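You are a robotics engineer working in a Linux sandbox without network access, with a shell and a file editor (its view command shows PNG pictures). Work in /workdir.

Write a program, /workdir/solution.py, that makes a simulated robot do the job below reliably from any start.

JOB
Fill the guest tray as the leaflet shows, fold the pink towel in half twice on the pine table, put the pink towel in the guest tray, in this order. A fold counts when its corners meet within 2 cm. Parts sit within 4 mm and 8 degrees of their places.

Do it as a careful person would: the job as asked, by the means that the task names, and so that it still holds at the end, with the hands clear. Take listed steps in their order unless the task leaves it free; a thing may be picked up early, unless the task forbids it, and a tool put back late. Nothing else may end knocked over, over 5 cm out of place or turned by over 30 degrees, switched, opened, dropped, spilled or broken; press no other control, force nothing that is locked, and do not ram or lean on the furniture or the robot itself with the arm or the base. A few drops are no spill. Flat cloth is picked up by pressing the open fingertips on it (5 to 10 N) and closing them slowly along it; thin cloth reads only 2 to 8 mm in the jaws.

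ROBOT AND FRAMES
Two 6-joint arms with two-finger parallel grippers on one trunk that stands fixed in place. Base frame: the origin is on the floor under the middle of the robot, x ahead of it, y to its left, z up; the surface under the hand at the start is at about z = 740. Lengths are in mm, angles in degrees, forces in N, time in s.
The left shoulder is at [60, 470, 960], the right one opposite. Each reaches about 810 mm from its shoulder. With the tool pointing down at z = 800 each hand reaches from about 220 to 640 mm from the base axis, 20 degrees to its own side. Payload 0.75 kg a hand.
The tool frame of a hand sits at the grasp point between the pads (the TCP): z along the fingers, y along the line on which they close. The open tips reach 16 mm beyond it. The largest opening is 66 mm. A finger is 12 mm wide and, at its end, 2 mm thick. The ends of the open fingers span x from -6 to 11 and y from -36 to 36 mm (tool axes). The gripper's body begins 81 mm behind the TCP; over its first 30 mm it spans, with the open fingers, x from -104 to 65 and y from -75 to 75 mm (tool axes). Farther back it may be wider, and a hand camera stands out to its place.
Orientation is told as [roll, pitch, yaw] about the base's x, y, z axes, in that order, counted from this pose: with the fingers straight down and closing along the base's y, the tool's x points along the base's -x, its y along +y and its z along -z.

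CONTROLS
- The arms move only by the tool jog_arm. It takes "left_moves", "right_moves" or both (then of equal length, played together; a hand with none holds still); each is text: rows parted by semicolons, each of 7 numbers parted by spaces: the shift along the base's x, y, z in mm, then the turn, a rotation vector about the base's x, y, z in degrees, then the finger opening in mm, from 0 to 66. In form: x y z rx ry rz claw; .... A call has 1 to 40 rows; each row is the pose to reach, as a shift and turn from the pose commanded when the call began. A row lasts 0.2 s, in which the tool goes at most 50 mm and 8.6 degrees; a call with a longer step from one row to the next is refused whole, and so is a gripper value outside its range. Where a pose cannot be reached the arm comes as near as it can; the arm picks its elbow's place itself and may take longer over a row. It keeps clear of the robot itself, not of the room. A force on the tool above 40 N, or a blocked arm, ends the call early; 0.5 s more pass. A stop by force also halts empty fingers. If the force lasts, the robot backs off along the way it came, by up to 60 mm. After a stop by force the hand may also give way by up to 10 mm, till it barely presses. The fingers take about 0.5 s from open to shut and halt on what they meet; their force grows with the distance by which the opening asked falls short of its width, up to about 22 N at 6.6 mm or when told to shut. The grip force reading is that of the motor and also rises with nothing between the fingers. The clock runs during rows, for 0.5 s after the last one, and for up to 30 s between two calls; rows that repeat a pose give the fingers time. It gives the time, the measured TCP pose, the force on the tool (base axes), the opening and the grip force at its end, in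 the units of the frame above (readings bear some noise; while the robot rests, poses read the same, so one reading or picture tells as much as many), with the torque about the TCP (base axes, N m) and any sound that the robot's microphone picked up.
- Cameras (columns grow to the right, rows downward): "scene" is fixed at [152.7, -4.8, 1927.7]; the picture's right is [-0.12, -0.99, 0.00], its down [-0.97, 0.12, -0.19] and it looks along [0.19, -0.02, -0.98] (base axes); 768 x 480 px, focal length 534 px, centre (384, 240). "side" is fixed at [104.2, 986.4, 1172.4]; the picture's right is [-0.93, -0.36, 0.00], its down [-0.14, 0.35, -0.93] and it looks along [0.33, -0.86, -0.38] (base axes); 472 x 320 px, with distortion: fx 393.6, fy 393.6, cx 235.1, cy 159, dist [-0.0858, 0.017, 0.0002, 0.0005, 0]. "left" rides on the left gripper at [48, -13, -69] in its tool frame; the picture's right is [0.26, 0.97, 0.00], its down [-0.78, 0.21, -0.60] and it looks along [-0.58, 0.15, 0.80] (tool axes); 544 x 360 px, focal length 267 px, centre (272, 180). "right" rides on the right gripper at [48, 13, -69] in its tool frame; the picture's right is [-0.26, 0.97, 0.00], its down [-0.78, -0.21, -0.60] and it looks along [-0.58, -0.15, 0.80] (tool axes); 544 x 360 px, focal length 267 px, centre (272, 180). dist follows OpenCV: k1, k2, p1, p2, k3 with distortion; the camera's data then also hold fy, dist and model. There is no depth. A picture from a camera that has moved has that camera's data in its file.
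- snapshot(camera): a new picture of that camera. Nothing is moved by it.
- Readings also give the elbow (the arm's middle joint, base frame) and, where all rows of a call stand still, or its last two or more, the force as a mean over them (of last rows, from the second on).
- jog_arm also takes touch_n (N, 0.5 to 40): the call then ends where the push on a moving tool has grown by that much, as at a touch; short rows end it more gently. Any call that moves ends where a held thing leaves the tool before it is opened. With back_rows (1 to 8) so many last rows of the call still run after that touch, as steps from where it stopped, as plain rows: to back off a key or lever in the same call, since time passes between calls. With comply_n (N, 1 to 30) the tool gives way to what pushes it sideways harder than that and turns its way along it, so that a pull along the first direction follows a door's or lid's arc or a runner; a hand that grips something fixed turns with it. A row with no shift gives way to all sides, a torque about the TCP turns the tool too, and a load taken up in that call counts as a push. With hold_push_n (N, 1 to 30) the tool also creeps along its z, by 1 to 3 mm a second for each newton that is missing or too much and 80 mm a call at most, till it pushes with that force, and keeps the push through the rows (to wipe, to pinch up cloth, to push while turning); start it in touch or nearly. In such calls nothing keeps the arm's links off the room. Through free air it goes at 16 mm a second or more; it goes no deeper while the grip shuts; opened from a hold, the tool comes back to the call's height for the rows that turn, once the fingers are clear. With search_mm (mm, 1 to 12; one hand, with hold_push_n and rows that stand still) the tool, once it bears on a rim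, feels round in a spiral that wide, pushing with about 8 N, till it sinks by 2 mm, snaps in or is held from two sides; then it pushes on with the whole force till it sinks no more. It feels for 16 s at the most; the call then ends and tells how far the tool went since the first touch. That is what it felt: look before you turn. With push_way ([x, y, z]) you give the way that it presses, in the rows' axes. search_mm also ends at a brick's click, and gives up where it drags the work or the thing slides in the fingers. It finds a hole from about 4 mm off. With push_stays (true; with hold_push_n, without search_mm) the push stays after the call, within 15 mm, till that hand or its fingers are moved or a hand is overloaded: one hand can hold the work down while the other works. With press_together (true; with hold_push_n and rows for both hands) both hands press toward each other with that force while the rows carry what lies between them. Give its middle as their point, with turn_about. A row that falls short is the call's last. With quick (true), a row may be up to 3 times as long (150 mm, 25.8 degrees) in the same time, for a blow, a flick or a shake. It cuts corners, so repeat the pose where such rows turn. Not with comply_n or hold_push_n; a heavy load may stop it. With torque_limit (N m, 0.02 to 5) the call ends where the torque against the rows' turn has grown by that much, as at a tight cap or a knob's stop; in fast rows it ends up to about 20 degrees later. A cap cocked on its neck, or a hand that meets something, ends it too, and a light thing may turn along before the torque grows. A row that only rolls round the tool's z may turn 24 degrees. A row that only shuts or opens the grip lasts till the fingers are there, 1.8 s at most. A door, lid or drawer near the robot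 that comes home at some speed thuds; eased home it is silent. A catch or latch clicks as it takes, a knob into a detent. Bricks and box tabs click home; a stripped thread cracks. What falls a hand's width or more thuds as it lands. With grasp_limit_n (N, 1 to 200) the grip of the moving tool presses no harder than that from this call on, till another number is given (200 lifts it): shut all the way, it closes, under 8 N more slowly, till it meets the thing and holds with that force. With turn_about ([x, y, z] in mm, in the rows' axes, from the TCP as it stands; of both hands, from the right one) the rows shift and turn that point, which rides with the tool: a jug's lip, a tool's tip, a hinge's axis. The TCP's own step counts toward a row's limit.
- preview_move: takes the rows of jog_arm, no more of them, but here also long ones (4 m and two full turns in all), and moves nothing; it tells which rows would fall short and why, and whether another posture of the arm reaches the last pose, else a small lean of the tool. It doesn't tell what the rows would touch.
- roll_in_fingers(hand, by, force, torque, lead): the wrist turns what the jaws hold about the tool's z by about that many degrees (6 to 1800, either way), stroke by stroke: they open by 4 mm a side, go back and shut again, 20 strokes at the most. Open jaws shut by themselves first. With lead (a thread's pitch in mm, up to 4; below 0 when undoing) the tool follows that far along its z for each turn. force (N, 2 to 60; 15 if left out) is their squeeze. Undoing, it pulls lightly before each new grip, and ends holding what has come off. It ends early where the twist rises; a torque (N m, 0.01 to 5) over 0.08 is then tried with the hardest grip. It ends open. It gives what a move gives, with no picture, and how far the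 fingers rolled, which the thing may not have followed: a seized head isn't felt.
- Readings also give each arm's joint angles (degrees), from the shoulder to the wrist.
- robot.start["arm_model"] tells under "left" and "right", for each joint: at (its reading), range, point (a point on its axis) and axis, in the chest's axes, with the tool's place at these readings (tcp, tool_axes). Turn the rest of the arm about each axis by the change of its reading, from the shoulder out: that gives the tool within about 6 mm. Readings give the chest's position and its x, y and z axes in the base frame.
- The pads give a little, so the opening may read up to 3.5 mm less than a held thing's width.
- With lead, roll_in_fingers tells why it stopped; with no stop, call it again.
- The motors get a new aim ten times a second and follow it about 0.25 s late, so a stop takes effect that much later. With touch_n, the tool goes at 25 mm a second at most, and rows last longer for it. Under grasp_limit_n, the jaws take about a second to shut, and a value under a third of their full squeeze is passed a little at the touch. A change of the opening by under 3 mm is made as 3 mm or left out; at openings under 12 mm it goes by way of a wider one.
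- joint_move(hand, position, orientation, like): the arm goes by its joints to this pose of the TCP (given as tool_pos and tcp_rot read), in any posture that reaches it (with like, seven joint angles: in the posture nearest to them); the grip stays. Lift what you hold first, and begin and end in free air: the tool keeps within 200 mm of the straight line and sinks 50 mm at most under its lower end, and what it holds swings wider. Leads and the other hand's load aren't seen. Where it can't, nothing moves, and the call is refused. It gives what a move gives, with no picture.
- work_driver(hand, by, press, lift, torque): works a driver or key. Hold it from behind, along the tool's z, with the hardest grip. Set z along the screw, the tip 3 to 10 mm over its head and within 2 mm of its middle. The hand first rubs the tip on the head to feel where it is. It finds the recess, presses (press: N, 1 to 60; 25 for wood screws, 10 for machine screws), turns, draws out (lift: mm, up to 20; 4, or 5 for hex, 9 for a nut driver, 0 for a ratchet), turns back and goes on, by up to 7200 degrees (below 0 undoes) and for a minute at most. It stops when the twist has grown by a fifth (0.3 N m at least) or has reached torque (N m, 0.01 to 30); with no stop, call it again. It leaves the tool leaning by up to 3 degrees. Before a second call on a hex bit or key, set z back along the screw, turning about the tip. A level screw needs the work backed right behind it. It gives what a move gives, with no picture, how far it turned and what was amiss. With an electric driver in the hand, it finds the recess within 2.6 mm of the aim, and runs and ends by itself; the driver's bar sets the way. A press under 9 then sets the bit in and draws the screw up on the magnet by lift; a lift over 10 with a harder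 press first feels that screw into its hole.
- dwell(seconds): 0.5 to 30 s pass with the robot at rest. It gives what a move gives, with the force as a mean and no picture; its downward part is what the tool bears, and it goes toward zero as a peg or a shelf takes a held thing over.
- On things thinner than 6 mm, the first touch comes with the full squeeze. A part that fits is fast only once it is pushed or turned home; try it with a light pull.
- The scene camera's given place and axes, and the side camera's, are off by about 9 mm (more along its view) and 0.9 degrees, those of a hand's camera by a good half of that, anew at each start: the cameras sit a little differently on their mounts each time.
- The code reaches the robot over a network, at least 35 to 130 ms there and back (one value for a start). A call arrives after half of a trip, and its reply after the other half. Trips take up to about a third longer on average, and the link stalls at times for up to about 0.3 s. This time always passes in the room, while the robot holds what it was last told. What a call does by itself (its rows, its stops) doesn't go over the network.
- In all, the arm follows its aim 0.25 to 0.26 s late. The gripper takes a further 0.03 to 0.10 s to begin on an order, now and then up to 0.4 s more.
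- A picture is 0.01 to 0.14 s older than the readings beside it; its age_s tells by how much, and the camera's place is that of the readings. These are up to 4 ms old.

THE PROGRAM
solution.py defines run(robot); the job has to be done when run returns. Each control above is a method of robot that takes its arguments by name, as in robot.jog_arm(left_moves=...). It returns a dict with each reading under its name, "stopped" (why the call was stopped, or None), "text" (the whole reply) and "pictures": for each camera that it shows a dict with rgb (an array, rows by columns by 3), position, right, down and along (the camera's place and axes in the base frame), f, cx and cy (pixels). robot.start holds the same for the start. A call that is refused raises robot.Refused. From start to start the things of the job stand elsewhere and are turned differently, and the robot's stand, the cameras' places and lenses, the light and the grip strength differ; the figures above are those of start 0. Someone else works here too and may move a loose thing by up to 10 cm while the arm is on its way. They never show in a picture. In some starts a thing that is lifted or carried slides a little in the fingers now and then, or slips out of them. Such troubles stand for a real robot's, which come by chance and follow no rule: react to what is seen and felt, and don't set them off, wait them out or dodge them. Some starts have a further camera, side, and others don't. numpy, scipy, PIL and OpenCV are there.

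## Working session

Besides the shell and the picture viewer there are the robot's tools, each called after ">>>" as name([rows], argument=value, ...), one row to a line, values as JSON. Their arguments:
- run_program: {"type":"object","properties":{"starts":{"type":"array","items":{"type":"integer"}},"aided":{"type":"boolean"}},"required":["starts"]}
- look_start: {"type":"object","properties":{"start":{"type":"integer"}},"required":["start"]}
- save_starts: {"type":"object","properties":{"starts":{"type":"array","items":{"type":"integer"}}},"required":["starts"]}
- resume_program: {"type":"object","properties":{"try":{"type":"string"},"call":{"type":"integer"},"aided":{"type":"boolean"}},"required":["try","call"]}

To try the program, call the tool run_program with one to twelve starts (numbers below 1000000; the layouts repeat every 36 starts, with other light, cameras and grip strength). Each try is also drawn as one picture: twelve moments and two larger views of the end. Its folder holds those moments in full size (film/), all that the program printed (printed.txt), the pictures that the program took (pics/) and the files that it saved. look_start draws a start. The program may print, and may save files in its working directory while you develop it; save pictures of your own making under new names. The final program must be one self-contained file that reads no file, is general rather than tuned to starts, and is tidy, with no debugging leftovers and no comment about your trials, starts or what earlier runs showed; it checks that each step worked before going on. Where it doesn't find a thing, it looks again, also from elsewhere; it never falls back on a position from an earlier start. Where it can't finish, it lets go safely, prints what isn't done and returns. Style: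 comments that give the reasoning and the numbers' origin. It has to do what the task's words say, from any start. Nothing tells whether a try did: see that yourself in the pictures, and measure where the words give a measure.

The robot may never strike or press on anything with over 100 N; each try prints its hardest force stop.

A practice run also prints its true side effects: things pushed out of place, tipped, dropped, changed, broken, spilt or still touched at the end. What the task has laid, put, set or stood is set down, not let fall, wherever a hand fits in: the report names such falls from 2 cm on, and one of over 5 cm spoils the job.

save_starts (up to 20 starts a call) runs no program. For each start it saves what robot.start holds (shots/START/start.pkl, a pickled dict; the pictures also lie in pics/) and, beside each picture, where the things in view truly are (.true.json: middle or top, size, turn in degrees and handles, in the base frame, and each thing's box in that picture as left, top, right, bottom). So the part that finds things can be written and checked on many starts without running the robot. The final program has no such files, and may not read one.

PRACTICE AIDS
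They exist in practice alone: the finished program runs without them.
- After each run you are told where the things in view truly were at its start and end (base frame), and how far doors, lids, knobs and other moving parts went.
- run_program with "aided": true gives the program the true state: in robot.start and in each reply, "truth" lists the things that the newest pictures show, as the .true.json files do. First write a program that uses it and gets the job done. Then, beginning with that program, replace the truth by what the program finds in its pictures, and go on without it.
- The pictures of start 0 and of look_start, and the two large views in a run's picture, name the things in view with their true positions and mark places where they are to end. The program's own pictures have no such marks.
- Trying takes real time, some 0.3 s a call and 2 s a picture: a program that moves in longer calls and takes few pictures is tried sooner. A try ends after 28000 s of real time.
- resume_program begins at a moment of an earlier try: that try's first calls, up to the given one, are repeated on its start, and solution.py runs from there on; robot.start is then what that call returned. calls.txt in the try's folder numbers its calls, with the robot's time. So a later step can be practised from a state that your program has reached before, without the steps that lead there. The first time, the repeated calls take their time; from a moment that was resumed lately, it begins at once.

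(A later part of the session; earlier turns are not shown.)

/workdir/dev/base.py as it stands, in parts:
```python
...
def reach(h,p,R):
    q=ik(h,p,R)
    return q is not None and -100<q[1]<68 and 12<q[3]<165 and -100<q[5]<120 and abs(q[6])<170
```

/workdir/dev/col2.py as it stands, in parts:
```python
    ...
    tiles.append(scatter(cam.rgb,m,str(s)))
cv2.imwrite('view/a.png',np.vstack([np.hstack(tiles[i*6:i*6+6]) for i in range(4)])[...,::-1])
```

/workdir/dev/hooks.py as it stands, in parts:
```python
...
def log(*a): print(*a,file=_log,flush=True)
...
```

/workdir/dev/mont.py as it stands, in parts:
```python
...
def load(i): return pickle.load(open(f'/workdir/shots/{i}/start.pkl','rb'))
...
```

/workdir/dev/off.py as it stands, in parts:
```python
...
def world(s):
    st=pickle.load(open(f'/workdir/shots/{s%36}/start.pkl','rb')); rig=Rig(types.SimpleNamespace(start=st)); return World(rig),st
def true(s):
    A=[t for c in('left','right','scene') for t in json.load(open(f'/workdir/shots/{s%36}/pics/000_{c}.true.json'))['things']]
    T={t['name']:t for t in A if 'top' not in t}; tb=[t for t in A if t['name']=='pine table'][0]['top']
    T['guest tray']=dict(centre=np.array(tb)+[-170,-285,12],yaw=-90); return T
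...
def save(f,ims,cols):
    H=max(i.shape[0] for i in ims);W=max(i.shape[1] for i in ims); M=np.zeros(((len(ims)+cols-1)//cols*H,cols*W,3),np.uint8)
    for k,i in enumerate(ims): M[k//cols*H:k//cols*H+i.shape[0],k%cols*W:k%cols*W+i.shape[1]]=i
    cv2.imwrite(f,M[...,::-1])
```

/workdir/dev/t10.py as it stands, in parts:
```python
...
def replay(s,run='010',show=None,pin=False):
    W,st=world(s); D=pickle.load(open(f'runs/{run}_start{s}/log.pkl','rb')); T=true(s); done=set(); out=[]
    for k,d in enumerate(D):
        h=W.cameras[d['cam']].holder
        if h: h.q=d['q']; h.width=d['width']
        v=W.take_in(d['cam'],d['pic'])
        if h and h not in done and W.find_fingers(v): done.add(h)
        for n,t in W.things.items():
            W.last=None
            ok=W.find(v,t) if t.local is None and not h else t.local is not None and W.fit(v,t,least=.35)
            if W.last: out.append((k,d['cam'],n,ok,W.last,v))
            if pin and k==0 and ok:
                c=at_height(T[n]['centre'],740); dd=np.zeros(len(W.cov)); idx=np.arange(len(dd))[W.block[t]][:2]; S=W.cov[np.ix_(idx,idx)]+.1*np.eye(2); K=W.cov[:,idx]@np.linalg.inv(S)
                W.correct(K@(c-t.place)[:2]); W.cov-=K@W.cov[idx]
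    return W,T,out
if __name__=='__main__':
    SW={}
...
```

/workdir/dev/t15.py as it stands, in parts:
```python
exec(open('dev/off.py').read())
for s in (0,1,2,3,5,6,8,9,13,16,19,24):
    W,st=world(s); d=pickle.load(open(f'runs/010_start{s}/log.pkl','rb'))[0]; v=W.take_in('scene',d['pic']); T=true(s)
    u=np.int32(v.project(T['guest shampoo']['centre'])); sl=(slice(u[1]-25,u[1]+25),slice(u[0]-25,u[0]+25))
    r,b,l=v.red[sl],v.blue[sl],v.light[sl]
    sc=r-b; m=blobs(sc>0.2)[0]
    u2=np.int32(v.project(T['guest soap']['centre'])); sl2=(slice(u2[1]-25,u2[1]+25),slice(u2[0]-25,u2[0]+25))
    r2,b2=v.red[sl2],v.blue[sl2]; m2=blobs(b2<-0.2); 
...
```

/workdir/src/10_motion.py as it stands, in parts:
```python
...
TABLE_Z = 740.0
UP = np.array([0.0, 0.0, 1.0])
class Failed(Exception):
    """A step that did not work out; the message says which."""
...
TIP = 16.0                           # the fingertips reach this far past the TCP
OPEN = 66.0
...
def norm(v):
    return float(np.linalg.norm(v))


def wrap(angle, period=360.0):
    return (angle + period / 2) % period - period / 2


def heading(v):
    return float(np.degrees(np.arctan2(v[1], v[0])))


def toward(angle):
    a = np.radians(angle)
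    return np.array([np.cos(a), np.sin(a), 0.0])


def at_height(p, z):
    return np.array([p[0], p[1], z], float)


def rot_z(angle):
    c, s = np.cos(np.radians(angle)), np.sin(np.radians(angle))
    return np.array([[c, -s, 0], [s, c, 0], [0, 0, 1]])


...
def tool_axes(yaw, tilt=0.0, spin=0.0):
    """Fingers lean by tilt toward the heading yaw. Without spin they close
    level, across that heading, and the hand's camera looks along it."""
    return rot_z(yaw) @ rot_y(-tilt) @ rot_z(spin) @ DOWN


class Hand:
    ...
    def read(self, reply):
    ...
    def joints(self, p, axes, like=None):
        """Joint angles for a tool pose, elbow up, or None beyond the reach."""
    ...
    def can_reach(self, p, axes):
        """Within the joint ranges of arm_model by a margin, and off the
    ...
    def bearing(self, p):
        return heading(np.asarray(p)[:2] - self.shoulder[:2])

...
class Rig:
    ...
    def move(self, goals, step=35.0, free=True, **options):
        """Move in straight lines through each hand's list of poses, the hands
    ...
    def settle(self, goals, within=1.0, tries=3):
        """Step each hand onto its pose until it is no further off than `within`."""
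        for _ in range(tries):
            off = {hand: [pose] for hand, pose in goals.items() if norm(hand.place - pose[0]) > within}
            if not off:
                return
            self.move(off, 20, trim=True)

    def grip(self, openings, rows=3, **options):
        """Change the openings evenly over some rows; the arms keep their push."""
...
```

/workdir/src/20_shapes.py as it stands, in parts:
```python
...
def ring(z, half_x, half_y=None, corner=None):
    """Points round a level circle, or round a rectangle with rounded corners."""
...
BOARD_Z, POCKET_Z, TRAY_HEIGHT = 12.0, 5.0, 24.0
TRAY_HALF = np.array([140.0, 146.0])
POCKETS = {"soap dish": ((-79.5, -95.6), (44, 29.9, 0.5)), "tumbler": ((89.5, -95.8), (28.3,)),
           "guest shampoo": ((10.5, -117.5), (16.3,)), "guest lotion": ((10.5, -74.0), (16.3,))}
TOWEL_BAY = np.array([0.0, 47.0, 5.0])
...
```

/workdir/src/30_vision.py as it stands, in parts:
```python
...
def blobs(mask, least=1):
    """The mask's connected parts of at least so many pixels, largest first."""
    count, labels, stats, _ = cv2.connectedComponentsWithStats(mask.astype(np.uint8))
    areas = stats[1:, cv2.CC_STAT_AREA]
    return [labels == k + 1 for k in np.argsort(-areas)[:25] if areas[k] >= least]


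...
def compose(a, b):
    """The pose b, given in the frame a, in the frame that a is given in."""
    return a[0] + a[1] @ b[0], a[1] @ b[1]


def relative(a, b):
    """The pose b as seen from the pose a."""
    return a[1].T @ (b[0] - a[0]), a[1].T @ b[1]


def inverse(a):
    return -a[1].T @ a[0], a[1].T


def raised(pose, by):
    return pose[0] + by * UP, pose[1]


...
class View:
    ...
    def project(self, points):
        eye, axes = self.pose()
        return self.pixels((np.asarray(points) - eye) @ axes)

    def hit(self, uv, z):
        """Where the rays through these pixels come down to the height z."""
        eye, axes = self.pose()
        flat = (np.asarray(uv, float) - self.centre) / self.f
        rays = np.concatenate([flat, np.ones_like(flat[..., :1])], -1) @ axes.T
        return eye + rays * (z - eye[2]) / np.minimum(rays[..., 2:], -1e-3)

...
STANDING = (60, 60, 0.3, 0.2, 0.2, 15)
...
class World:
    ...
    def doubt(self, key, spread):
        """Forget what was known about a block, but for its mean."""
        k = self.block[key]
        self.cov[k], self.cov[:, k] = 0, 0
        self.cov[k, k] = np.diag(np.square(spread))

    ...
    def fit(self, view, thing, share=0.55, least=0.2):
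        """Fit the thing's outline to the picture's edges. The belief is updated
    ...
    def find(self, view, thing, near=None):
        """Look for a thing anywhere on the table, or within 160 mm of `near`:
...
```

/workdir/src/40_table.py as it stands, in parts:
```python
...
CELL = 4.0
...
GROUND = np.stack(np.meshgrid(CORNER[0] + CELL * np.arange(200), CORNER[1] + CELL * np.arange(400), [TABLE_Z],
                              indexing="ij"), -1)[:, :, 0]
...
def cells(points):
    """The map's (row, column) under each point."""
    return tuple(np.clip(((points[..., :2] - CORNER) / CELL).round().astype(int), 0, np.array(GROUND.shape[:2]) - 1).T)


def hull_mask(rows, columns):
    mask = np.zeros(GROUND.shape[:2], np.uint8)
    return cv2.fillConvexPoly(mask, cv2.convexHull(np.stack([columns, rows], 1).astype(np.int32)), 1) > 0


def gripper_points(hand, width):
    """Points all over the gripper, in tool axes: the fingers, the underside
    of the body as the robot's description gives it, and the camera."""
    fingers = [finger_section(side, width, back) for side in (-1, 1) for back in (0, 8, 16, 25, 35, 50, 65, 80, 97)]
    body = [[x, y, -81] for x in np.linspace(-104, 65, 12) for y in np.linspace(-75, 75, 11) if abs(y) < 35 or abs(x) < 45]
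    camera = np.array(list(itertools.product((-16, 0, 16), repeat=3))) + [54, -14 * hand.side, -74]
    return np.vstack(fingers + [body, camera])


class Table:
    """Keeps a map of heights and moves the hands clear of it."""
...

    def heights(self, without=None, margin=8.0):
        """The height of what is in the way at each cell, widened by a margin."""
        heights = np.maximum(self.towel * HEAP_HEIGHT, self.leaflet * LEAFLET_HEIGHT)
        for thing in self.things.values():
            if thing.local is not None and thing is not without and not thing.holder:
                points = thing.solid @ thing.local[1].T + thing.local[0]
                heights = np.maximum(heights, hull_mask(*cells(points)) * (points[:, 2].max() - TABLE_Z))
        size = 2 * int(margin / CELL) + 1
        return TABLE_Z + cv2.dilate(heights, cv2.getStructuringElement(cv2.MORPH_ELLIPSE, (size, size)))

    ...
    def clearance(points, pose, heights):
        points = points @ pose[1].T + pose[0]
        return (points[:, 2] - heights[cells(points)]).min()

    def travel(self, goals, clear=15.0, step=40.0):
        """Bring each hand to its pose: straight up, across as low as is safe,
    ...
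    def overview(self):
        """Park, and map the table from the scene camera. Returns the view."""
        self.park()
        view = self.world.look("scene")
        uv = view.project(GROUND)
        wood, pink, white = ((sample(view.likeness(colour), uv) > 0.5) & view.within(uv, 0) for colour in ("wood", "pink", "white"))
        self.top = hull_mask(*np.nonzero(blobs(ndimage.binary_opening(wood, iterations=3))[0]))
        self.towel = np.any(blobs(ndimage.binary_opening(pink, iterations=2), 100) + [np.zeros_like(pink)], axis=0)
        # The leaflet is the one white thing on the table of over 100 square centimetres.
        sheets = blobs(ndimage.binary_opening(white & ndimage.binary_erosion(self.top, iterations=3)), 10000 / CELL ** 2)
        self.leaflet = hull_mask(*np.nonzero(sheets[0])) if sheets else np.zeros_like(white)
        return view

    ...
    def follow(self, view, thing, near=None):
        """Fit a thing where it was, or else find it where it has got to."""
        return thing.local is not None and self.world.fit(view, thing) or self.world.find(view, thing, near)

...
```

View /workdir/view/a.png

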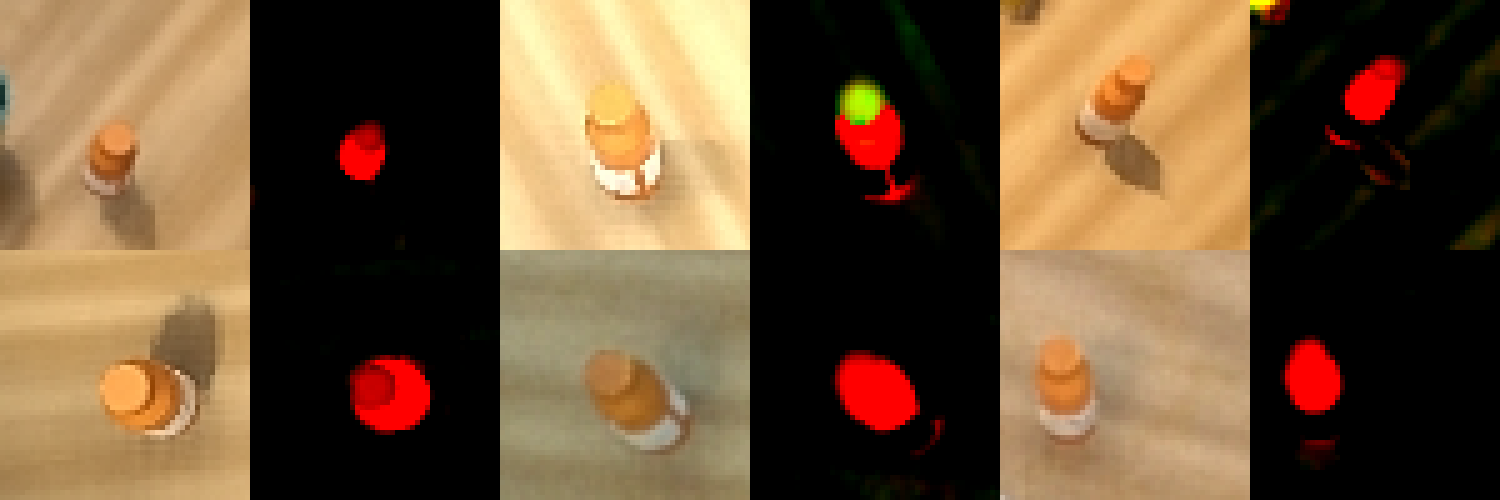

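```bash
cd /workdir
python3 - <<'E'
p='/workdir/src/40_table.py'; s=open(p).read()
s=s.replace('''    camera = np.array(list(itertools.product((-16, 0, 16), repeat=3))) + [54, -14 * hand.side, -74]
    return np.vstack(fingers + [body, camera])''','''    camera = np.array(list(itertools.product((-16, 0, 16), repeat=3))) + [54, -14 * hand.side, -74]
    return np.vstack(fingers + [body, camera, ring(-120, 55)[::2], ring(-160, 50)[::2]])''')
s=s.replace('''    def heights(self, without=None, margin=8.0):''','''    def heights(self, without=(), margin=8.0):''')
s=s.replace('''thing is not without and''','''thing not in without and''')
open(p,'w').write(s)
E
cat > src/50_parts.py <<'E'


# --------------------------------------------------------------------------
# Filling the tray
# --------------------------------------------------------------------------

# The leaflet's order. For each part: its width in the jaws, and the height at
# which the pads take it, so that the tips stay over the rim of its seat.
PARTS = {"soap dish": (56, 16), "guest soap": (40, 21), "tumbler": (56, 62),
         "guest shampoo": (30, 48), "guest lotion": (30, 48)}
OBLONG = ("soap dish", "guest soap")
PAD = np.array([2.5, 0.0, 10.0])         # the middle of the pads' ends, in tool axes
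DISH_FLOOR, DISH_WALL = 4.0, 3.0
# Spreads, in tool axes, of a thing just gripped and of one that may have slid or swung.
GRIPPED, SLID = (1, 0.7, 0.7, 0.7, 1, 1.5), (6, 1, 8, 2, 12, 3)


class Grasp:
    """A way to take a thing: the tool's pose in the thing's frame."""

    def __init__(self, cost, local, width, opening):
        self.cost, self.local, self.width, self.opening = cost, local, width, opening

    def tool(self, pose):
        return compose(pose, self.local)


class Filler:
    """Brings the parts to their seats. Only the right hand reaches the tray,
    so the left one sets a part down between the arms for it."""

    def __init__(self, table):
        self.table, self.rig, self.world = table, table.rig, table.world

    def seat(self, thing):
        """The thing that this one sits in, its pose there, and the seat's depth."""
        if thing.name == "guest soap":
            dish = self.table.things["soap dish"]
            return dish, compose(dish.pose(), (DISH_FLOOR * UP, np.eye(3))), 20 - DISH_FLOOR
        tray = self.table.tray
        return tray, compose(tray.pose(), (np.array([*POCKETS[thing.name][0], POCKET_Z]), np.eye(3))), BOARD_Z - POCKET_Z

    def is_seated(self, thing):
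        p, axes = relative(self.seat(thing)[1], thing.pose())
        askew = abs(wrap(heading(axes[:, 0]), 180)) if thing.name in OBLONG else 0
        return norm(p[:2]) < 3 and abs(p[2]) < 3.5 and askew < 6 and axes[2, 2] > np.cos(np.radians(4))

    def grasps(self, thing, final):
        """The ways to take a thing. For the seat they must be neat; for a
        handover an oblong thing may be taken askew, and the dish by a wall."""
        width, height = PARTS[thing.name]
        ways = [(0, turn, [0, 0, height], width, min(OPEN, width + 26))
                for turn in (range(0, 360, 180) if thing.name in OBLONG else range(0, 360, 15))]
        if not final and thing.name == "guest soap":
            ways = [(abs(askew), turn + askew, [0, 0, 14], width, OPEN) for turn in (0, 180) for askew in range(-30, 31, 10)]
        if not final and thing.name == "soap dish":
            for turn, askew, side in itertools.product(range(0, 360, 90), range(-30, 31, 15), (-1, 1)):
                wall = toward(turn + 90) * side * (np.array([42.5, 28, 0]) - DISH_WALL / 2)
                ways.append((40 + abs(askew), turn + askew, wall + 16 * UP, DISH_WALL, 28))
        for (cost, turn, point, width, opening), tilt in itertools.product(ways, range(-16, 33 if final else 49, 8)):
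            axes = tool_axes(turn, tilt)
            yield Grasp(cost + 0.5 * abs(tilt - 3), (point - axes @ PAD, axes), width, opening)

    def strain(self, hand, pose, opening, heights):
        """The cost of a tool pose: a twisted wrist, a stretched arm and things
        close by all count. It is infinite where the pose cannot be had."""
        if not (hand.can_reach(*pose) and hand.can_reach(*raised(pose, 50))):
            return np.inf
        q, points = hand.joints(*pose), gripper_points(hand, opening)
        blocked = [self.table.clearance(points, pose, level) < 3 for level in heights]
        if blocked[0]:
            return np.inf
        return 0.08 * abs(q[5]) + 0.1 * abs(q[3]) + 1.5 * max(0, 55 - q[2]) + 15 * sum(blocked)

    def surroundings(self, thing, seated):
        """Height maps with wider and wider margins. At its seat the fingers
        go in beside the walls, for which the heights in PARTS allow."""
        without = [thing, self.table.tray, self.seat(thing)[0]] if seated else [thing]
        return [self.table.heights(without, margin) for margin in (4, 8, 16, 28)]

    def turns(self, thing, pose):
        """The poses that are as good as this one."""
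        return [(pose[0], pose[1] @ rot_z(turn)) for turn in range(0, 360, 180 if thing.name in OBLONG else 15)]

    def cheapest(self, hand, grasps, pose, heights, onward):
        """The best grasp at this pose, with what `onward` says it costs to put the thing down."""
        best = (np.inf, None, None)
        costs = [(grasp.cost + self.strain(hand, grasp.tool(pose), grasp.opening, heights), grasp) for grasp in grasps]
        for cost, grasp in sorted(costs, key=lambda pair: pair[0])[:12]:
            if cost < best[0]:
                more, target = onward(grasp)
                best = min(best, (cost + more, grasp, target), key=lambda plan: plan[0])
        return best

    def plan(self, thing):
        """The hand, its grasp, and where it puts the thing: None for the seat."""
        left, right = self.rig.hands
        seat = self.seat(thing)[1]
        at_seat, around = self.surroundings(thing, True), self.surroundings(thing, False)
        here = at_seat if norm(thing.place - seat[0]) < 25 else around
        known = {}

        def into_seat(grasp):
            lean = round(grasp.local[1][2, 0], 2)
            if lean not in known:
                known[lean] = min(self.strain(right, grasp.tool(pose), grasp.width + 8, at_seat) for pose in self.turns(thing, seat))
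            return known[lean], None

        neat = list(self.grasps(thing, True))
        cost, grasp, _ = self.cheapest(right, neat, thing.pose(), here, into_seat)
        if cost < 90:
            return right, grasp, None
        plans = [(cost, right, grasp, None)]
        spots = []
        for place in self.free_spots(thing):
            for turn in (-40, 0, 40) if thing.name in OBLONG else (0,):
                pose = (place, rot_z(right.bearing(place) + turn))
                spots.append((self.cheapest(right, neat, pose, around, into_seat)[0], pose))
        spots = sorted((spot for spot in spots if spot[0] < np.inf), key=lambda spot: spot[0])[:8]
        for hand in (left, right):
            def onto_spot(grasp):
                return min([(cost + self.strain(hand, grasp.tool(pose), grasp.opening, around), pose)
                            for cost, spot in spots for pose in self.turns(thing, spot)] + [(np.inf, None)],
                           key=lambda pair: pair[0])

            cost, grasp, spot = self.cheapest(hand, self.grasps(thing, False), thing.pose(), here, onto_spot)
            plans.append((cost + 20, hand, grasp, spot))
        cost, *plan = min(plans, key=lambda plan: plan[0])
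        if cost == np.inf:
            raise Failed("no way was found to take the %s to the tray" % thing.name)
        return plan

    def free_spots(self, thing):
        """Some places on the bare table that both hands reach."""
        table = self.table
        room = CELL * ndimage.distance_transform_edt(table.top & (table.heights([thing], 0) == TABLE_Z))
        room -= np.linalg.norm(thing.solid[:, :2], axis=1).max()
        left, right = (np.linalg.norm(GROUND[..., :2] - hand.shoulder[:2], axis=-1) for hand in self.rig.hands)
        cost = np.maximum(right - 520, 0) + 0.7 * np.maximum(left - 540, 0) + 2 * np.maximum(45 - room, 0)
        cost[(room < 8) | (right > 665) | (left > 690)] = np.inf
        spots = []
        while len(spots) < 6 and cost.min() < np.inf:
            spots.append(GROUND[np.unravel_index(cost.argmin(), cost.shape)])
            cost[np.linalg.norm(GROUND - spots[-1], axis=-1) < 35] = np.inf
        return spots

    def glance(self, hand, thing=None):
        """Look with this hand and fit all that stands about, but for `thing`."""
        view = self.world.look(hand.name)
        fitted = [other for other in self.table.things.values()
                  if other is not thing and other.local is not None and not other.holder
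                  and self.world.fit(view, other, least=0.12 if other is self.table.tray else 0.35)]
        return view, fitted

    def pick(self, hand, thing, grasp):
        """Close in on the thing, looking at each stage, and lift it."""
        rig, world = self.rig, self.world
        planned = thing.place
        over = thing.solid[:, 2].max() - (grasp.local[0] + grasp.local[1] @ PAD)[2] + 8
        self.table.travel({hand: (*raised(grasp.tool(thing.pose()), over + 60), grasp.opening)})
        for height in (over + 8, 0, None):
            view, _ = self.glance(hand, thing)
            if not world.fit(view, thing) and not world.find(view, thing, thing.place):
                raise Failed("the %s is not where it was" % thing.name)
            if norm(thing.place - planned) > 25:
                raise Failed("the %s has been moved" % thing.name)
            pose = grasp.tool(thing.pose())
            if height is not None:
                if height == 0:
                    rig.settle({hand: raised(pose, over + 8)}, 1.5)
                rig.move({hand: [raised(pose, height)]}, 18)
        rig.settle({hand: pose}, 1.2, 2)
        rig.grip({hand: max(0, grasp.width - 3)}, 4)
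        rig.grip({hand: 0}, 1)
        if not grasp.width - 4.5 < hand.width < 1.3 * grasp.width + 3 or hand.width < 1:
            raise Failed("the fingers missed the %s" % thing.name)
        # The jaws have centred it between them.
        p, axes = relative(hand.pose(), thing.pose())
        taken = p + axes @ (grasp.local[0] + grasp.local[1] @ PAD)
        thing.local, thing.holder = (p - [0, taken[1], 0], axes), hand
        world.doubt(thing, GRIPPED)
        rig.move({hand: [raised(hand.pose(), 20)]}, 10)
        self.check_hold(world.look(hand.name), thing)

    def check_hold(self, view, thing):
        """Fit the held thing; allow for a slide only if it does not fit as it was."""
        hand, world = thing.holder, self.world
        if hand.width > 1.5:
            for spread in (None, SLID):
                if spread:
                    world.doubt(thing, spread)
                if world.fit(view, thing, 0.7):
                    return
        raise Failed("the %s is no longer in the hand" % thing.name)

    def carrying(self, thing, target):
        """The tool pose that brings the held thing to the target pose."""
        return compose(target, inverse(thing.local))

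    def let_go(self, hand, thing, opening):
        """Open where the thing stands, rise clear of it, and see it stand."""
        thing.local, thing.holder = (thing.place, rot_z(thing.yaw)), None
        self.rig.grip({hand: min(OPEN, hand.width + opening)}, 3)
        rise = thing.place[2] + thing.solid[:, 2].max() - hand.place[2] + TIP
        self.rig.move({hand: [raised(hand.pose(), max(rise, 0) + 25)]}, 12)

    def set_down(self, hand, thing, spot):
        self.table.travel({hand: raised(self.carrying(thing, spot), 18)}, 12, 28)
        self.check_hold(self.glance(hand)[0], thing)
        self.rig.move({hand: [raised(self.carrying(thing, spot), height) for height in (6, -3)]}, 6, free=False)
        self.let_go(hand, thing, 24)
        thing.local = (at_height(thing.place, TABLE_Z), thing.local[1])
        self.world.doubt(thing, (3, 3, 0.3, 0.2, 0.2, 3))
        self.world.fit(self.world.look(hand.name), thing)

    def insert(self, hand, thing):
        """Steer the thing over its seat by the hand's camera, which shows both, and lower it in."""
        rig, world = self.rig, self.world
        base, seat, depth = self.seat(thing)
        heights, hold = self.surroundings(thing, True), Grasp(0, inverse(thing.local), 0, 0)
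        turn = int(np.argmin([self.strain(hand, hold.tool(pose), hand.width + 10, heights) for pose in self.turns(thing, seat)]))

        def over(height, aside=0):
            p, axes = self.turns(thing, self.seat(thing)[1])[turn]
            return self.carrying(thing, (p + aside + height * UP, axes))

        def look():
            view, fitted = self.glance(hand)
            self.check_hold(view, thing)
            return fitted

        self.table.travel({hand: over(max(depth + 8, 32))}, 12, 28)
        if self.table.tray not in look():
            raise Failed("the tray is not where it was")
        for aside in [np.zeros(3)] * 2 + [2.2 * toward(angle) for angle in (0, 180, 60, 240, 120, 300)]:
            rig.move({hand: [over(depth + 3, aside)]}, 10)
            look()
            rig.settle({hand: over(depth + 3, aside)}, 0.6)
            log('   above',relative(self.seat(thing)[1],thing.pose())[0])
            rig.move({hand: [over(-2, aside)]}, 3, free=False)
            look()
            log('   down',relative(self.seat(thing)[1],thing.pose())[0])
            if thing.place[2] - self.seat(thing)[1][0][2] < 3:
                break
        else:
            raise Failed("the %s does not go into its seat" % thing.name)
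        self.let_go(hand, thing, 10)
        world.doubt(thing, (2, 2, 2, 1, 1, 2))
        view, _ = self.glance(hand, thing)
        world.fit(view, thing)
        log('   released',relative(self.seat(thing)[1],thing.pose())[0])

    def recover(self):
        """Open the hands and rise."""
        for hand in self.rig.hands:
            for thing in self.table.things.values():
                if thing.holder is hand:
                    thing.local, thing.holder = (at_height(thing.place, TABLE_Z), rot_z(thing.yaw)), None
                    self.world.doubt(thing, STANDING)
            if hand.opening == 0:
                self.rig.grip({hand: min(OPEN, hand.width + 20)}, 2)

    def bring(self, thing):
        trouble = "it keeps being moved"
        for _ in range(8):
            view = self.table.overview()
            for other in self.table.things.values():
                self.table.follow(view, other)
            if thing.local is not None and self.is_seated(thing):
                return
            try:
                if thing.local is None:
                    raise Failed("it is not to be seen")
                hand, grasp, spot = self.plan(thing)
                log('PLAN',thing.name,hand.name,'tilt %.0f'%np.degrees(np.arccos(-grasp.local[1][2,2])),'w',grasp.width,'spot',spot and spot[0])
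                self.pick(hand, thing, grasp)
                if spot:
                    self.set_down(hand, thing, spot)
                else:
                    self.insert(hand, thing)
            except Failed as failure:
                trouble = str(failure)
                log('FAILED',trouble)
                self.recover()
        raise Failed("the %s is not in its place: %s" % (thing.name, trouble))

    def fill(self):
        for name in PARTS:
            self.bring(self.table.things[name])
E
cat > dev/t16.py <<'E'
exec(open('dev/off.py').read())
def table(s,run='010'):
    st=pickle.load(open(f'/workdir/shots/{s%36}/start.pkl','rb')); D=pickle.load(open(f'runs/{run}_start{s}/log.pkl','rb'))
    T=Table(types.SimpleNamespace(start=st,snapshot=lambda camera:dict(pictures={camera:D[0]['pic']}))); T.park=lambda:None
    v=T.overview()
    for t in T.things.values(): T.world.find(v,t)
    return T
if __name__=='__main__':
  for s in (0,1,2,3,5,6,8,9,13,16,19,24):
    T=table(s); F=Filler(T); print(s)
    for n in PARTS:
        t=T.things[n]
        for k in range(2):
            t0=time.time()
            try: h,g,spot=F.plan(t)
            except Failed as e: print('   ',e); break
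            print('   ',n,h.name,'d %.0f'%norm((t.place-h.shoulder)[:2]),'tilt %.0f'%np.degrees(np.arcsin(-(g.local[1][2,0]))),'cost',g.cost,'w',g.width,spot and spot[0],'%.1fs'%(time.time()-t0))
            if spot: t.local=spot
            else: break
        t.local=F.seat(t)[1]
E
python3 dev/t16.py
```

```text
0
    soap dish left d 491 tilt -0 cost 1.5 w 56 [256.  32. 740.] 0.7s
    soap dish right d 539 tilt -0 cost 1.5 w 56 None 0.0s
    guest soap left d 260 tilt -0 cost 1.5 w 40 [256.  32. 740.] 0.4s
    guest soap right d 539 tilt -0 cost 1.5 w 40 None 0.0s
    tumbler left d 355 tilt -0 cost 1.5 w 56 [260.  68. 740.] 1.6s
    tumbler right d 574 tilt 8 cost 2.5 w 56 None 0.1s
    guest shampoo left d 312 tilt -0 cost 1.5 w 30 [252.   4. 740.] 1.3s
    guest shampoo right d 511 tilt -0 cost 1.5 w 30 None 0.2s
    guest lotion left d 505 tilt -0 cost 1.5 w 30 [252.   4. 740.] 2.2s
    guest lotion right d 511 tilt -8 cost 5.5 w 30 None 0.2s
1
    no way was found to take the soap dish to the tray
    guest soap left d 582 tilt 16 cost 16.5 w 40 [300. -68. 740.] 0.3s
    guest soap right d 468 tilt -0 cost 1.5 w 40 None 0.0s
    tumbler left d 653 tilt 32 cost 14.5 w 56 [ 324. -128.  740.] 1.1s
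    tumbler right d 432 tilt 8 cost 2.5 w 56 None 0.2s
    guest shampoo left d 388 tilt -0 cost 1.5 w 30 [308.  28. 740.] 2.4s
    guest shampoo right d 556 tilt -0 cost 1.5 w 30 None 0.2s
    guest lotion left d 328 tilt -0 cost 1.5 w 30 [308.  28. 740.] 2.3s
    guest lotion right d 556 tilt -8 cost 5.5 w 30 None 0.3s
2
    soap dish left d 546 tilt -0 cost 1.5 w 56 [272.  44. 740.] 0.5s
    soap dish right d 556 tilt -0 cost 1.5 w 56 None 0.0s
    guest soap left d 444 tilt -0 cost 1.5 w 40 [272.  44. 740.] 0.4s
    guest soap right d 556 tilt -0 cost 1.5 w 40 None 0.0s
    tumbler left d 352 tilt -0 cost 1.5 w 56 [264.   8. 740.] 2.1s
    tumbler right d 520 tilt -0 cost 1.5 w 56 None 0.2s
    no way was found to take the guest shampoo to the tray
    guest lotion left d 661 tilt 32 cost 14.5 w 30 [256. -32. 740.] 2.3s
    guest lotion right d 480 tilt -8 cost 5.5 w 30 None 0.3s
3
    soap dish left d 608 tilt 16 cost 46.5 w 3.0 [312.  28. 740.] 0.4s
    soap dish right d 558 tilt -0 cost 1.5 w 56 None 0.1s
    guest soap left d 442 tilt -0 cost 1.5 w 40 [288.  -4. 740.] 0.5s
    guest soap right d 519 tilt -0 cost 1.5 w 40 None 0.0s
    tumbler left d 389 tilt -0 cost 1.5 w 56 [316.  20. 740.] 1.5s
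    tumbler right d 553 tilt -0 cost 1.5 w 56 None 0.2s
    guest shampoo left d 394 tilt -0 cost 1.5 w 30 [332.   8. 740.] 1.5s
    guest shampoo right d 550 tilt -0 cost 1.5 w 30 None 0.2s
    guest lotion left d 600 tilt 16 cost 6.5 w 30 [300. -48. 740.] 1.7s
    guest lotion right d 485 tilt -8 cost 5.5 w 30 None 0.2s
5
    soap dish left d 651 tilt 24 cost 50.5 w 3.0 [320. -88. 740.] 0.3s
    soap dish right d 462 tilt -0 cost 1.5 w 56 None 0.0s
    guest soap left d 586 tilt 8 cost 2.5 w 40 [320. -12. 740.] 0.3s
    guest soap right d 527 tilt -0 cost 1.5 w 40 None 0.0s
    tumbler left d 371 tilt 8 cost 2.5 w 56 [328. -28. 740.] 1.5s
    tumbler right d 517 tilt -8 cost 5.5 w 56 None 0.2s
    guest shampoo left d 415 tilt -0 cost 1.5 w 30 [316. -16. 740.] 1.3s
    guest shampoo right d 521 tilt -0 cost 1.5 w 30 None 0.2s
    guest lotion left d 430 tilt -0 cost 1.5 w 30 [316. -16. 740.] 1.6s
    guest lotion right d 521 tilt -8 cost 5.5 w 30 None 0.2s
6
    soap dish left d 667 tilt 32 cost 14.5 w 56 [252. -84. 740.] 0.4s
    soap dish right d 431 tilt -0 cost 1.5 w 56 None 0.1s
    guest soap left d 418 tilt -0 cost 1.5 w 40 [256. -20. 740.] 0.5s
    guest soap right d 491 tilt -0 cost 1.5 w 40 None 0.1s
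    tumbler left d 645 tilt 24 cost 10.5 w 56 [332. -52. 740.] 1.6s
    tumbler right d 499 tilt -0 cost 1.5 w 56 None 0.2s
    guest shampoo left d 403 tilt -0 cost 1.5 w 30 [248. -20. 740.] 1.5s
    guest shampoo right d 488 tilt -0 cost 1.5 w 30 None 0.2s
    guest lotion left d 339 tilt -0 cost 1.5 w 30 [248. -20. 740.] 2.3s
    guest lotion right d 488 tilt -8 cost 5.5 w 30 None 0.2s
8
    soap dish left d 555 tilt -0 cost 1.5 w 56 [296.  20. 740.] 0.7s
    soap dish right d 544 tilt -0 cost 1.5 w 56 None 0.1s
    guest soap left d 597 tilt 8 cost 2.5 w 40 [296.  20. 740.] 0.4s
    guest soap right d 544 tilt -0 cost 1.5 w 40 None 0.1s
    tumbler left d 478 tilt -0 cost 1.5 w 56 [260.   0. 740.] 2.1s
    tumbler right d 511 tilt -0 cost 1.5 w 56 None 0.2s
    guest shampoo left d 677 tilt 32 cost 14.5 w 30 [276. -60. 740.] 1.5s
    guest shampoo right d 464 tilt 8 cost 2.5 w 30 None 0.2s
    guest lotion left d 687 tilt 40 cost 18.5 w 30 [276. -60. 740.] 1.9s
    guest lotion right d 464 tilt -0 cost 1.5 w 30 None 0.3s
9
    soap dish left d 313 tilt -0 cost 1.5 w 56 [324.  20. 740.] 0.6s
    soap dish right d 557 tilt -0 cost 1.5 w 56 None 0.0s
    guest soap left d 444 tilt -0 cost 1.5 w 40 [328.  56. 740.] 0.4s
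    guest soap right d 590 tilt 8 cost 2.5 w 40 None 0.0s
    tumbler left d 596 tilt 16 cost 6.5 w 56 [320. -88. 740.] 1.2s
    tumbler right d 462 tilt -0 cost 1.5 w 56 None 0.2s
    guest shampoo left d 423 tilt -0 cost 1.5 w 30 [304.  24. 740.] 2.1s
    guest shampoo right d 551 tilt -0 cost 1.5 w 30 None 0.2s
    guest lotion left d 585 tilt 8 cost 2.5 w 30 [304. -48. 740.] 2.7s
    guest lotion right d 488 tilt -8 cost 5.5 w 30 None 0.3s
13
    soap dish left d 467 tilt -0 cost 1.5 w 56 [312. -16. 740.] 0.7s
    soap dish right d 519 tilt -0 cost 1.5 w 56 None 0.0s
    guest soap left d 357 tilt -0 cost 1.5 w 40 [276.   4. 740.] 0.5s
    guest soap right d 521 tilt -0 cost 1.5 w 40 None 0.0s
    tumbler left d 645 tilt 32 cost 14.5 w 56 [332. -28. 740.] 1.6s
    tumbler right d 519 tilt 8 cost 2.5 w 56 None 0.3s
    guest shampoo left d 556 tilt -0 cost 1.5 w 30 [324.  16. 740.] 1.5s
    guest shampoo right d 553 tilt -0 cost 1.5 w 30 None 0.2s
    guest lotion left d 536 tilt -0 cost 1.5 w 30 [320. -20. 740.] 2.4s
    guest lotion right d 520 tilt -8 cost 5.5 w 30 None 0.2s
16
    soap dish left d 429 tilt -0 cost 1.5 w 56 [304.  64. 740.] 0.7s
    soap dish right d 587 tilt 8 cost 2.5 w 56 None 0.0s
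    guest soap left d 361 tilt -0 cost 1.5 w 40 [304.  64. 740.] 0.4s
    guest soap right d 587 tilt 8 cost 2.5 w 40 None 0.0s
    tumbler left d 273 tilt -0 cost 1.5 w 56 [304.  60. 740.] 1.6s
    tumbler right d 583 tilt 8 cost 2.5 w 56 None 0.1s
    guest shampoo left d 499 tilt -0 cost 1.5 w 30 [260.   0. 740.] 1.7s
    guest shampoo right d 511 tilt -0 cost 1.5 w 30 None 0.2s
    guest lotion left d 683 tilt 40 cost 18.5 w 30 [292. -88. 740.] 1.9s
    guest lotion right d 447 tilt -8 cost 5.5 w 30 None 0.3s
19
    soap dish left d 707 tilt 48 cost 62.5 w 3.0 [312. -52. 740.] 0.4s
    soap dish right d 488 tilt 8 cost 2.5 w 56 None 0.1s
    guest soap left d 452 tilt -0 cost 1.5 w 40 [280. -36. 740.] 0.4s
    guest soap right d 487 tilt -0 cost 1.5 w 40 None 0.1s
    tumbler left d 317 tilt -0 cost 1.5 w 56 [240. -32. 740.] 1.7s
    tumbler right d 474 tilt -0 cost 1.5 w 56 None 0.2s
    guest shampoo left d 281 tilt -0 cost 1.5 w 30 [260. -28. 740.] 1.6s
    guest shampoo right d 485 tilt -0 cost 1.5 w 30 None 0.2s
    guest lotion left d 694 tilt 40 cost 18.5 w 30 [260. -64. 740.] 1.7s
    guest lotion right d 453 tilt -8 cost 5.5 w 30 None 0.3s
24
    soap dish left d 437 tilt 8 cost 2.5 w 56 [260. -68. 740.] 0.6s
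    soap dish right d 449 tilt -0 cost 1.5 w 56 None 0.1s
    guest soap left d 480 tilt -0 cost 1.5 w 40 [224. -68. 740.] 0.5s
    guest soap right d 434 tilt -0 cost 1.5 w 40 None 0.1s
    tumbler left d 419 tilt -0 cost 1.5 w 56 [244. -36. 740.] 2.2s
    tumbler right d 471 tilt -8 cost 5.5 w 56 None 0.3s
    guest shampoo left d 275 tilt -0 cost 1.5 w 30 [236. -40. 740.] 1.8s
    guest shampoo right d 465 tilt -0 cost 1.5 w 30 None 0.2s
    guest lotion left d 681 tilt 32 cost 14.5 w 30 [236. -76. 740.] 2.1s
    guest lotion right d 432 tilt -8 cost 5.5 w 30 None 0.2s
```

```bash
cd /workdir && cat > dev/t17.py <<'E'
src=open('dev/t16.py').read().split("if __name__")[0]; exec(src)
ims=[]
for s in (1,2,24,0,19,6):
    T=table(s); tr=true(s); im=np.uint8(np.clip((T.heights(margin=0)-740)*1.5,0,170)+60*T.top); im=np.dstack([im]*3)
    c=np.array(tr['guest tray']['centre'])+[170,285,0]
    a=cells(np.array([c-[350,690,0],c+[350,690,0]])); cv2.rectangle(im,(int(a[1][0]),int(a[0][0])),(int(a[1][1]),int(a[0][1])),(255,0,0))
    ims.append(cv2.resize(im[::-1,::-1],None,fx=1.8,fy=1.8))
    print(s,c,[(n,t.place[:2].round(),round(t.yaw),round(norm((t.place-T.rig.left.shoulder)[:2]))) for n,t in T.things.items()])
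save('view/a.png',ims,2)
E
python3 dev/t17.py
```

```text
1 [ 615. -100.  752.] [('guest tray', array([ 455., -371.]), 0, 929), ('soap dish', array([337., 410.]), 70, 283), ('guest soap', array([638., 395.]), 19, 582), ('tumbler', array([621., 135.]), -7, 653), ('guest shampoo', array([363., 227.]), 3, 388), ('guest lotion', array([295., 242.]), -9, 328)]
2 [565. -50. 752.] [('guest tray', array([ 401., -327.]), 0, 867), ('soap dish', array([591., 343.]), 11, 546), ('guest soap', array([481., 329.]), 68, 444), ('tumbler', array([360., 286.]), -5, 352), ('guest shampoo', array([715., 196.]), 1, 710), ('guest lotion', array([652., 174.]), 5, 661)]
24 [565.   0. 752.] [('guest tray', array([ 394., -286.]), 1, 826), ('soap dish', array([452., 277.]), 141, 437), ('guest soap', array([533., 389.]), 61, 480), ('tumbler', array([477., 512.]), -2, 419), ('guest shampoo', array([335., 470.]), 2, 275), ('guest lotion', array([710., 269.]), 0, 681)]
0 [565. -50. 752.] [('guest tray', array([ 389., -337.]), 0, 871), ('soap dish', array([547., 411.]), 34, 491), ('guest soap', array([319., 492.]), 130, 260), ('tumbler', array([397., 357.]), 1, 355), ('guest shampoo', array([283., 252.]), 0, 312), ('guest lotion', array([519., 260.]), 2, 505)]
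19 [565.   0. 752.] [('guest tray', array([ 402., -269.]), 0, 814), ('soap dish', array([753., 329.]), 116, 707), ('guest soap', array([512., 477.]), 164, 452), ('tumbler', array([298., 260.]), 2, 317), ('guest shampoo', array([332., 399.]), -16, 281), ('guest lotion', array([687., 172.]), 4, 694)]
6 [565.   0. 752.] [('guest tray', array([ 396., -286.]), 0, 827), ('soap dish', array([657., 172.]), 133, 667), ('guest soap', array([428., 271.]), 108, 418), ('tumbler', array([704., 429.]), 1, 645), ('guest shampoo', array([459., 412.]), 8, 403), ('guest lotion', array([392., 540.]), 1, 339)]
```

View /workdir/view/a.png

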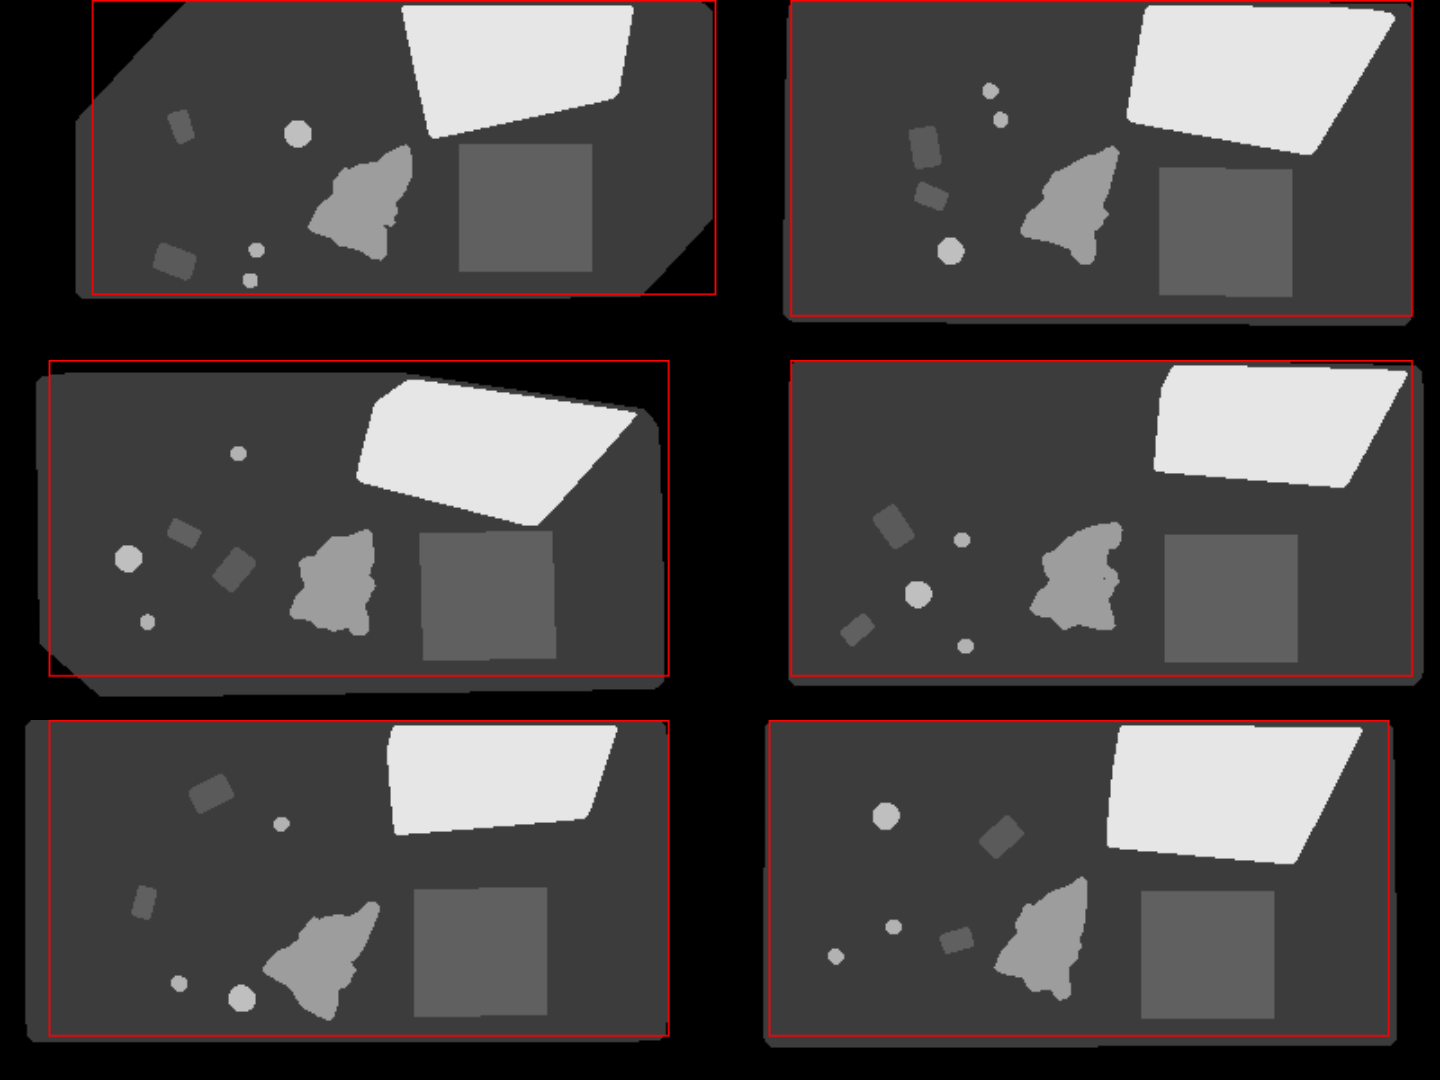

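```bash
cd /workdir && python3 - <<'E'
p='/workdir/src/40_table.py'; s=open(p).read()
s=s.replace('''        self.top = hull_mask(*np.nonzero(blobs(ndimage.binary_opening(wood, iterations=3))[0]))
''','''        slab = hull_mask(*np.nonzero(blobs(ndimage.binary_opening(wood, iterations=3))[0]))
        # The slab's near face shows as wood too; under the true top there is wood 40 mm lower as well.
        self.top = slab & slab[cells(view.hit(view.project(GROUND - 40 * UP), TABLE_Z))].T
''')
open(p,'w').write(s)
p='/workdir/src/50_parts.py'; s=open(p).read()
a=s.index('    def cheapest('); b=s.index('    def glance(')
s=s[:a]+'''    def transfer(self, hand, thing, start, here, targets, there, final):
        """The cheapest way for a hand to take a thing from the pose `start`
        to one of the (cost, pose) targets: its cost, the grasp and the target."""
        best, onward = (np.inf, None, None), {}
        costs = [(grasp.cost + self.strain(hand, grasp.tool(start), grasp.opening, here), grasp)
                 for grasp in self.grasps(thing, final)]
        for cost, grasp in sorted(costs, key=lambda pair: pair[0]):
            if cost + min([np.inf] + [more for more, _ in targets]) >= best[0]:
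                break
            # How a round thing is put down depends on the tool's lean alone.
            key = grasp if thing.name in OBLONG else round(grasp.local[1][2, 0], 2)
            if key not in onward:
                onward[key] = min(((more + self.strain(hand, grasp.tool(pose), grasp.width + 10, there), pose)
                                   for more, target in targets for pose in self.turns(thing, target)), key=lambda pair: pair[0])
            if cost + onward[key][0] < best[0]:
                best = (cost + onward[key][0], grasp, onward[key][1])
        return best

    def plan(self, thing):
        """The next move for this thing: the hand, what it takes, its grasp, and
        where it sets that down, which is None for the seat."""
        left, right = self.rig.hands
        seat = self.seat(thing)[1]
        at_seat, around = self.surroundings(thing, True), self.surroundings(thing, False)
        here = at_seat if norm(thing.place - seat[0]) < 25 else around
        cost, grasp, _ = self.transfer(right, thing, thing.pose(), here, [(0, seat)], at_seat, True)
        if cost < 90:
            return right, thing, grasp, None
        plans = [(cost, right, grasp, None)]
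        spots = [(place, rot_z(right.bearing(place) + turn)) for place in self.free_spots(thing, (left, right), 45)
                 for turn in ((-40, 0, 40) if thing.name in OBLONG else (0,))]
        spots = [(self.transfer(right, thing, spot, around, [(20, seat)], at_seat, True)[0], spot) for spot in spots]
        plans += [(cost, hand, grasp, spot) for hand in (left, right)
                  for cost, grasp, spot in [self.transfer(hand, thing, thing.pose(), here, spots, around, False)]]
        cost, hand, grasp, spot = min(plans, key=lambda plan: plan[0])
        if cost < np.inf:
            return hand, thing, grasp, spot
        # Another part is in the way: the nearest one is moved to where there is room.
        loose = [other for other in map(self.table.things.get, PARTS)
                 if other is not thing and other.local is not None and not self.is_seated(other)]
        for other in sorted(loose, key=lambda other: norm(other.place - thing.place)):
            around = self.surroundings(other, False)
            for hand in (left, right):
                spots = [(0, (place, other.local[1])) for place in self.free_spots(other, (hand,), 110)]
                cost, grasp, spot = self.transfer(hand, other, other.pose(), around, spots, around, False)
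                if cost < np.inf and norm(other.place - thing.place) < 220:
                    return hand, other, grasp, spot
        raise Failed("no way was found to take it to the tray")

    def free_spots(self, thing, hands, wanted):
        """Some places on the bare table that these hands reach, if possible with so much room."""
        table = self.table
        room = CELL * ndimage.distance_transform_edt(table.top & (table.heights([thing], 0) == TABLE_Z))
        room -= np.linalg.norm(thing.solid[:, :2], axis=1).max()
        cost = np.where(room < 8, np.inf, 2 * np.maximum(wanted - room, 0))
        for hand in hands:
            # The upright tool reaches 570 mm, a leaning one 690.
            away = np.linalg.norm(GROUND[..., :2] - hand.shoulder[:2], axis=-1)
            cost += np.where((away > 690) | (away < 260), np.inf, np.maximum(away - 530, 0))
        spots = []
        while len(spots) < 5 and cost.min() < np.inf:
            spots.append(GROUND[np.unravel_index(cost.argmin(), cost.shape)])
            cost[np.linalg.norm(GROUND - spots[-1], axis=-1) < 40] = np.inf
        return spots

'''+s[b:]
s=s.replace('''                hand, grasp, spot = self.plan(thing)
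                log('PLAN',thing.name''','''                hand, taken, grasp, spot = self.plan(thing)
                log('PLAN',taken.name''').replace('''                self.pick(hand, thing, grasp)
                if spot:
                    self.set_down(hand, thing, spot)''','''                self.pick(hand, taken, grasp)
                if spot:
                    self.set_down(hand, taken, spot)''')
open(p,'w').write(s)
p='/workdir/dev/t16.py'; s=open(p).read()
s=s.replace("h,g,spot=F.plan(t)","h,o,g,spot=F.plan(t)").replace("print('   ',n,h.name,'d %.0f'%norm((t.place","if o is not t or g.cost>12 or time.time()-t0>3: print('   ',o.name,h.name,'d %.0f'%norm((o.place").replace("t.local=spot","o.local=spot").replace("range(2)","range(4)")
open(p,'w').write(s)
E
python3 dev/t16.py; python3 dev/t17.py >/dev/null
```

```text
0
1
    guest soap left d 582 tilt 24 cost 30.5 w 40 [300. -72. 740.] 0.9s
    tumbler left d 653 tilt 32 cost 14.5 w 56 [300. -76. 740.] 0.9s
2
    guest lotion left d 661 tilt 32 cost 14.5 w 30 [324. 228. 740.] 1.2s
    guest shampoo left d 710 tilt 48 cost 22.5 w 30 [256. -60. 740.] 1.0s
3
    soap dish left d 608 tilt 16 cost 46.5 w 3.0 [328.   8. 740.] 0.4s
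5
    soap dish left d 651 tilt 24 cost 50.5 w 3.0 [320. -88. 740.] 0.3s
6
    soap dish left d 667 tilt 32 cost 14.5 w 56 [256. -24. 740.] 0.4s
8
    guest soap left d 597 tilt 8 cost 22.5 w 40 [300.  44. 740.] 0.4s
    guest shampoo left d 677 tilt 32 cost 14.5 w 30 [276. -52. 740.] 1.2s
    guest lotion left d 687 tilt 32 cost 14.5 w 30 [276. -52. 740.] 1.4s
9
13
    tumbler left d 645 tilt 32 cost 14.5 w 56 [308. -80. 740.] 0.7s
16
    guest lotion left d 683 tilt 32 cost 14.5 w 30 [292.  -4. 740.] 0.8s
19
    soap dish left d 707 tilt 48 cost 62.5 w 3.0 [264. -64. 740.] 0.2s
    guest lotion left d 694 tilt 40 cost 18.5 w 30 [264. -56. 740.] 0.9s
24
    guest lotion left d 681 tilt 32 cost 14.5 w 30 [236. -68. 740.] 0.9s
```

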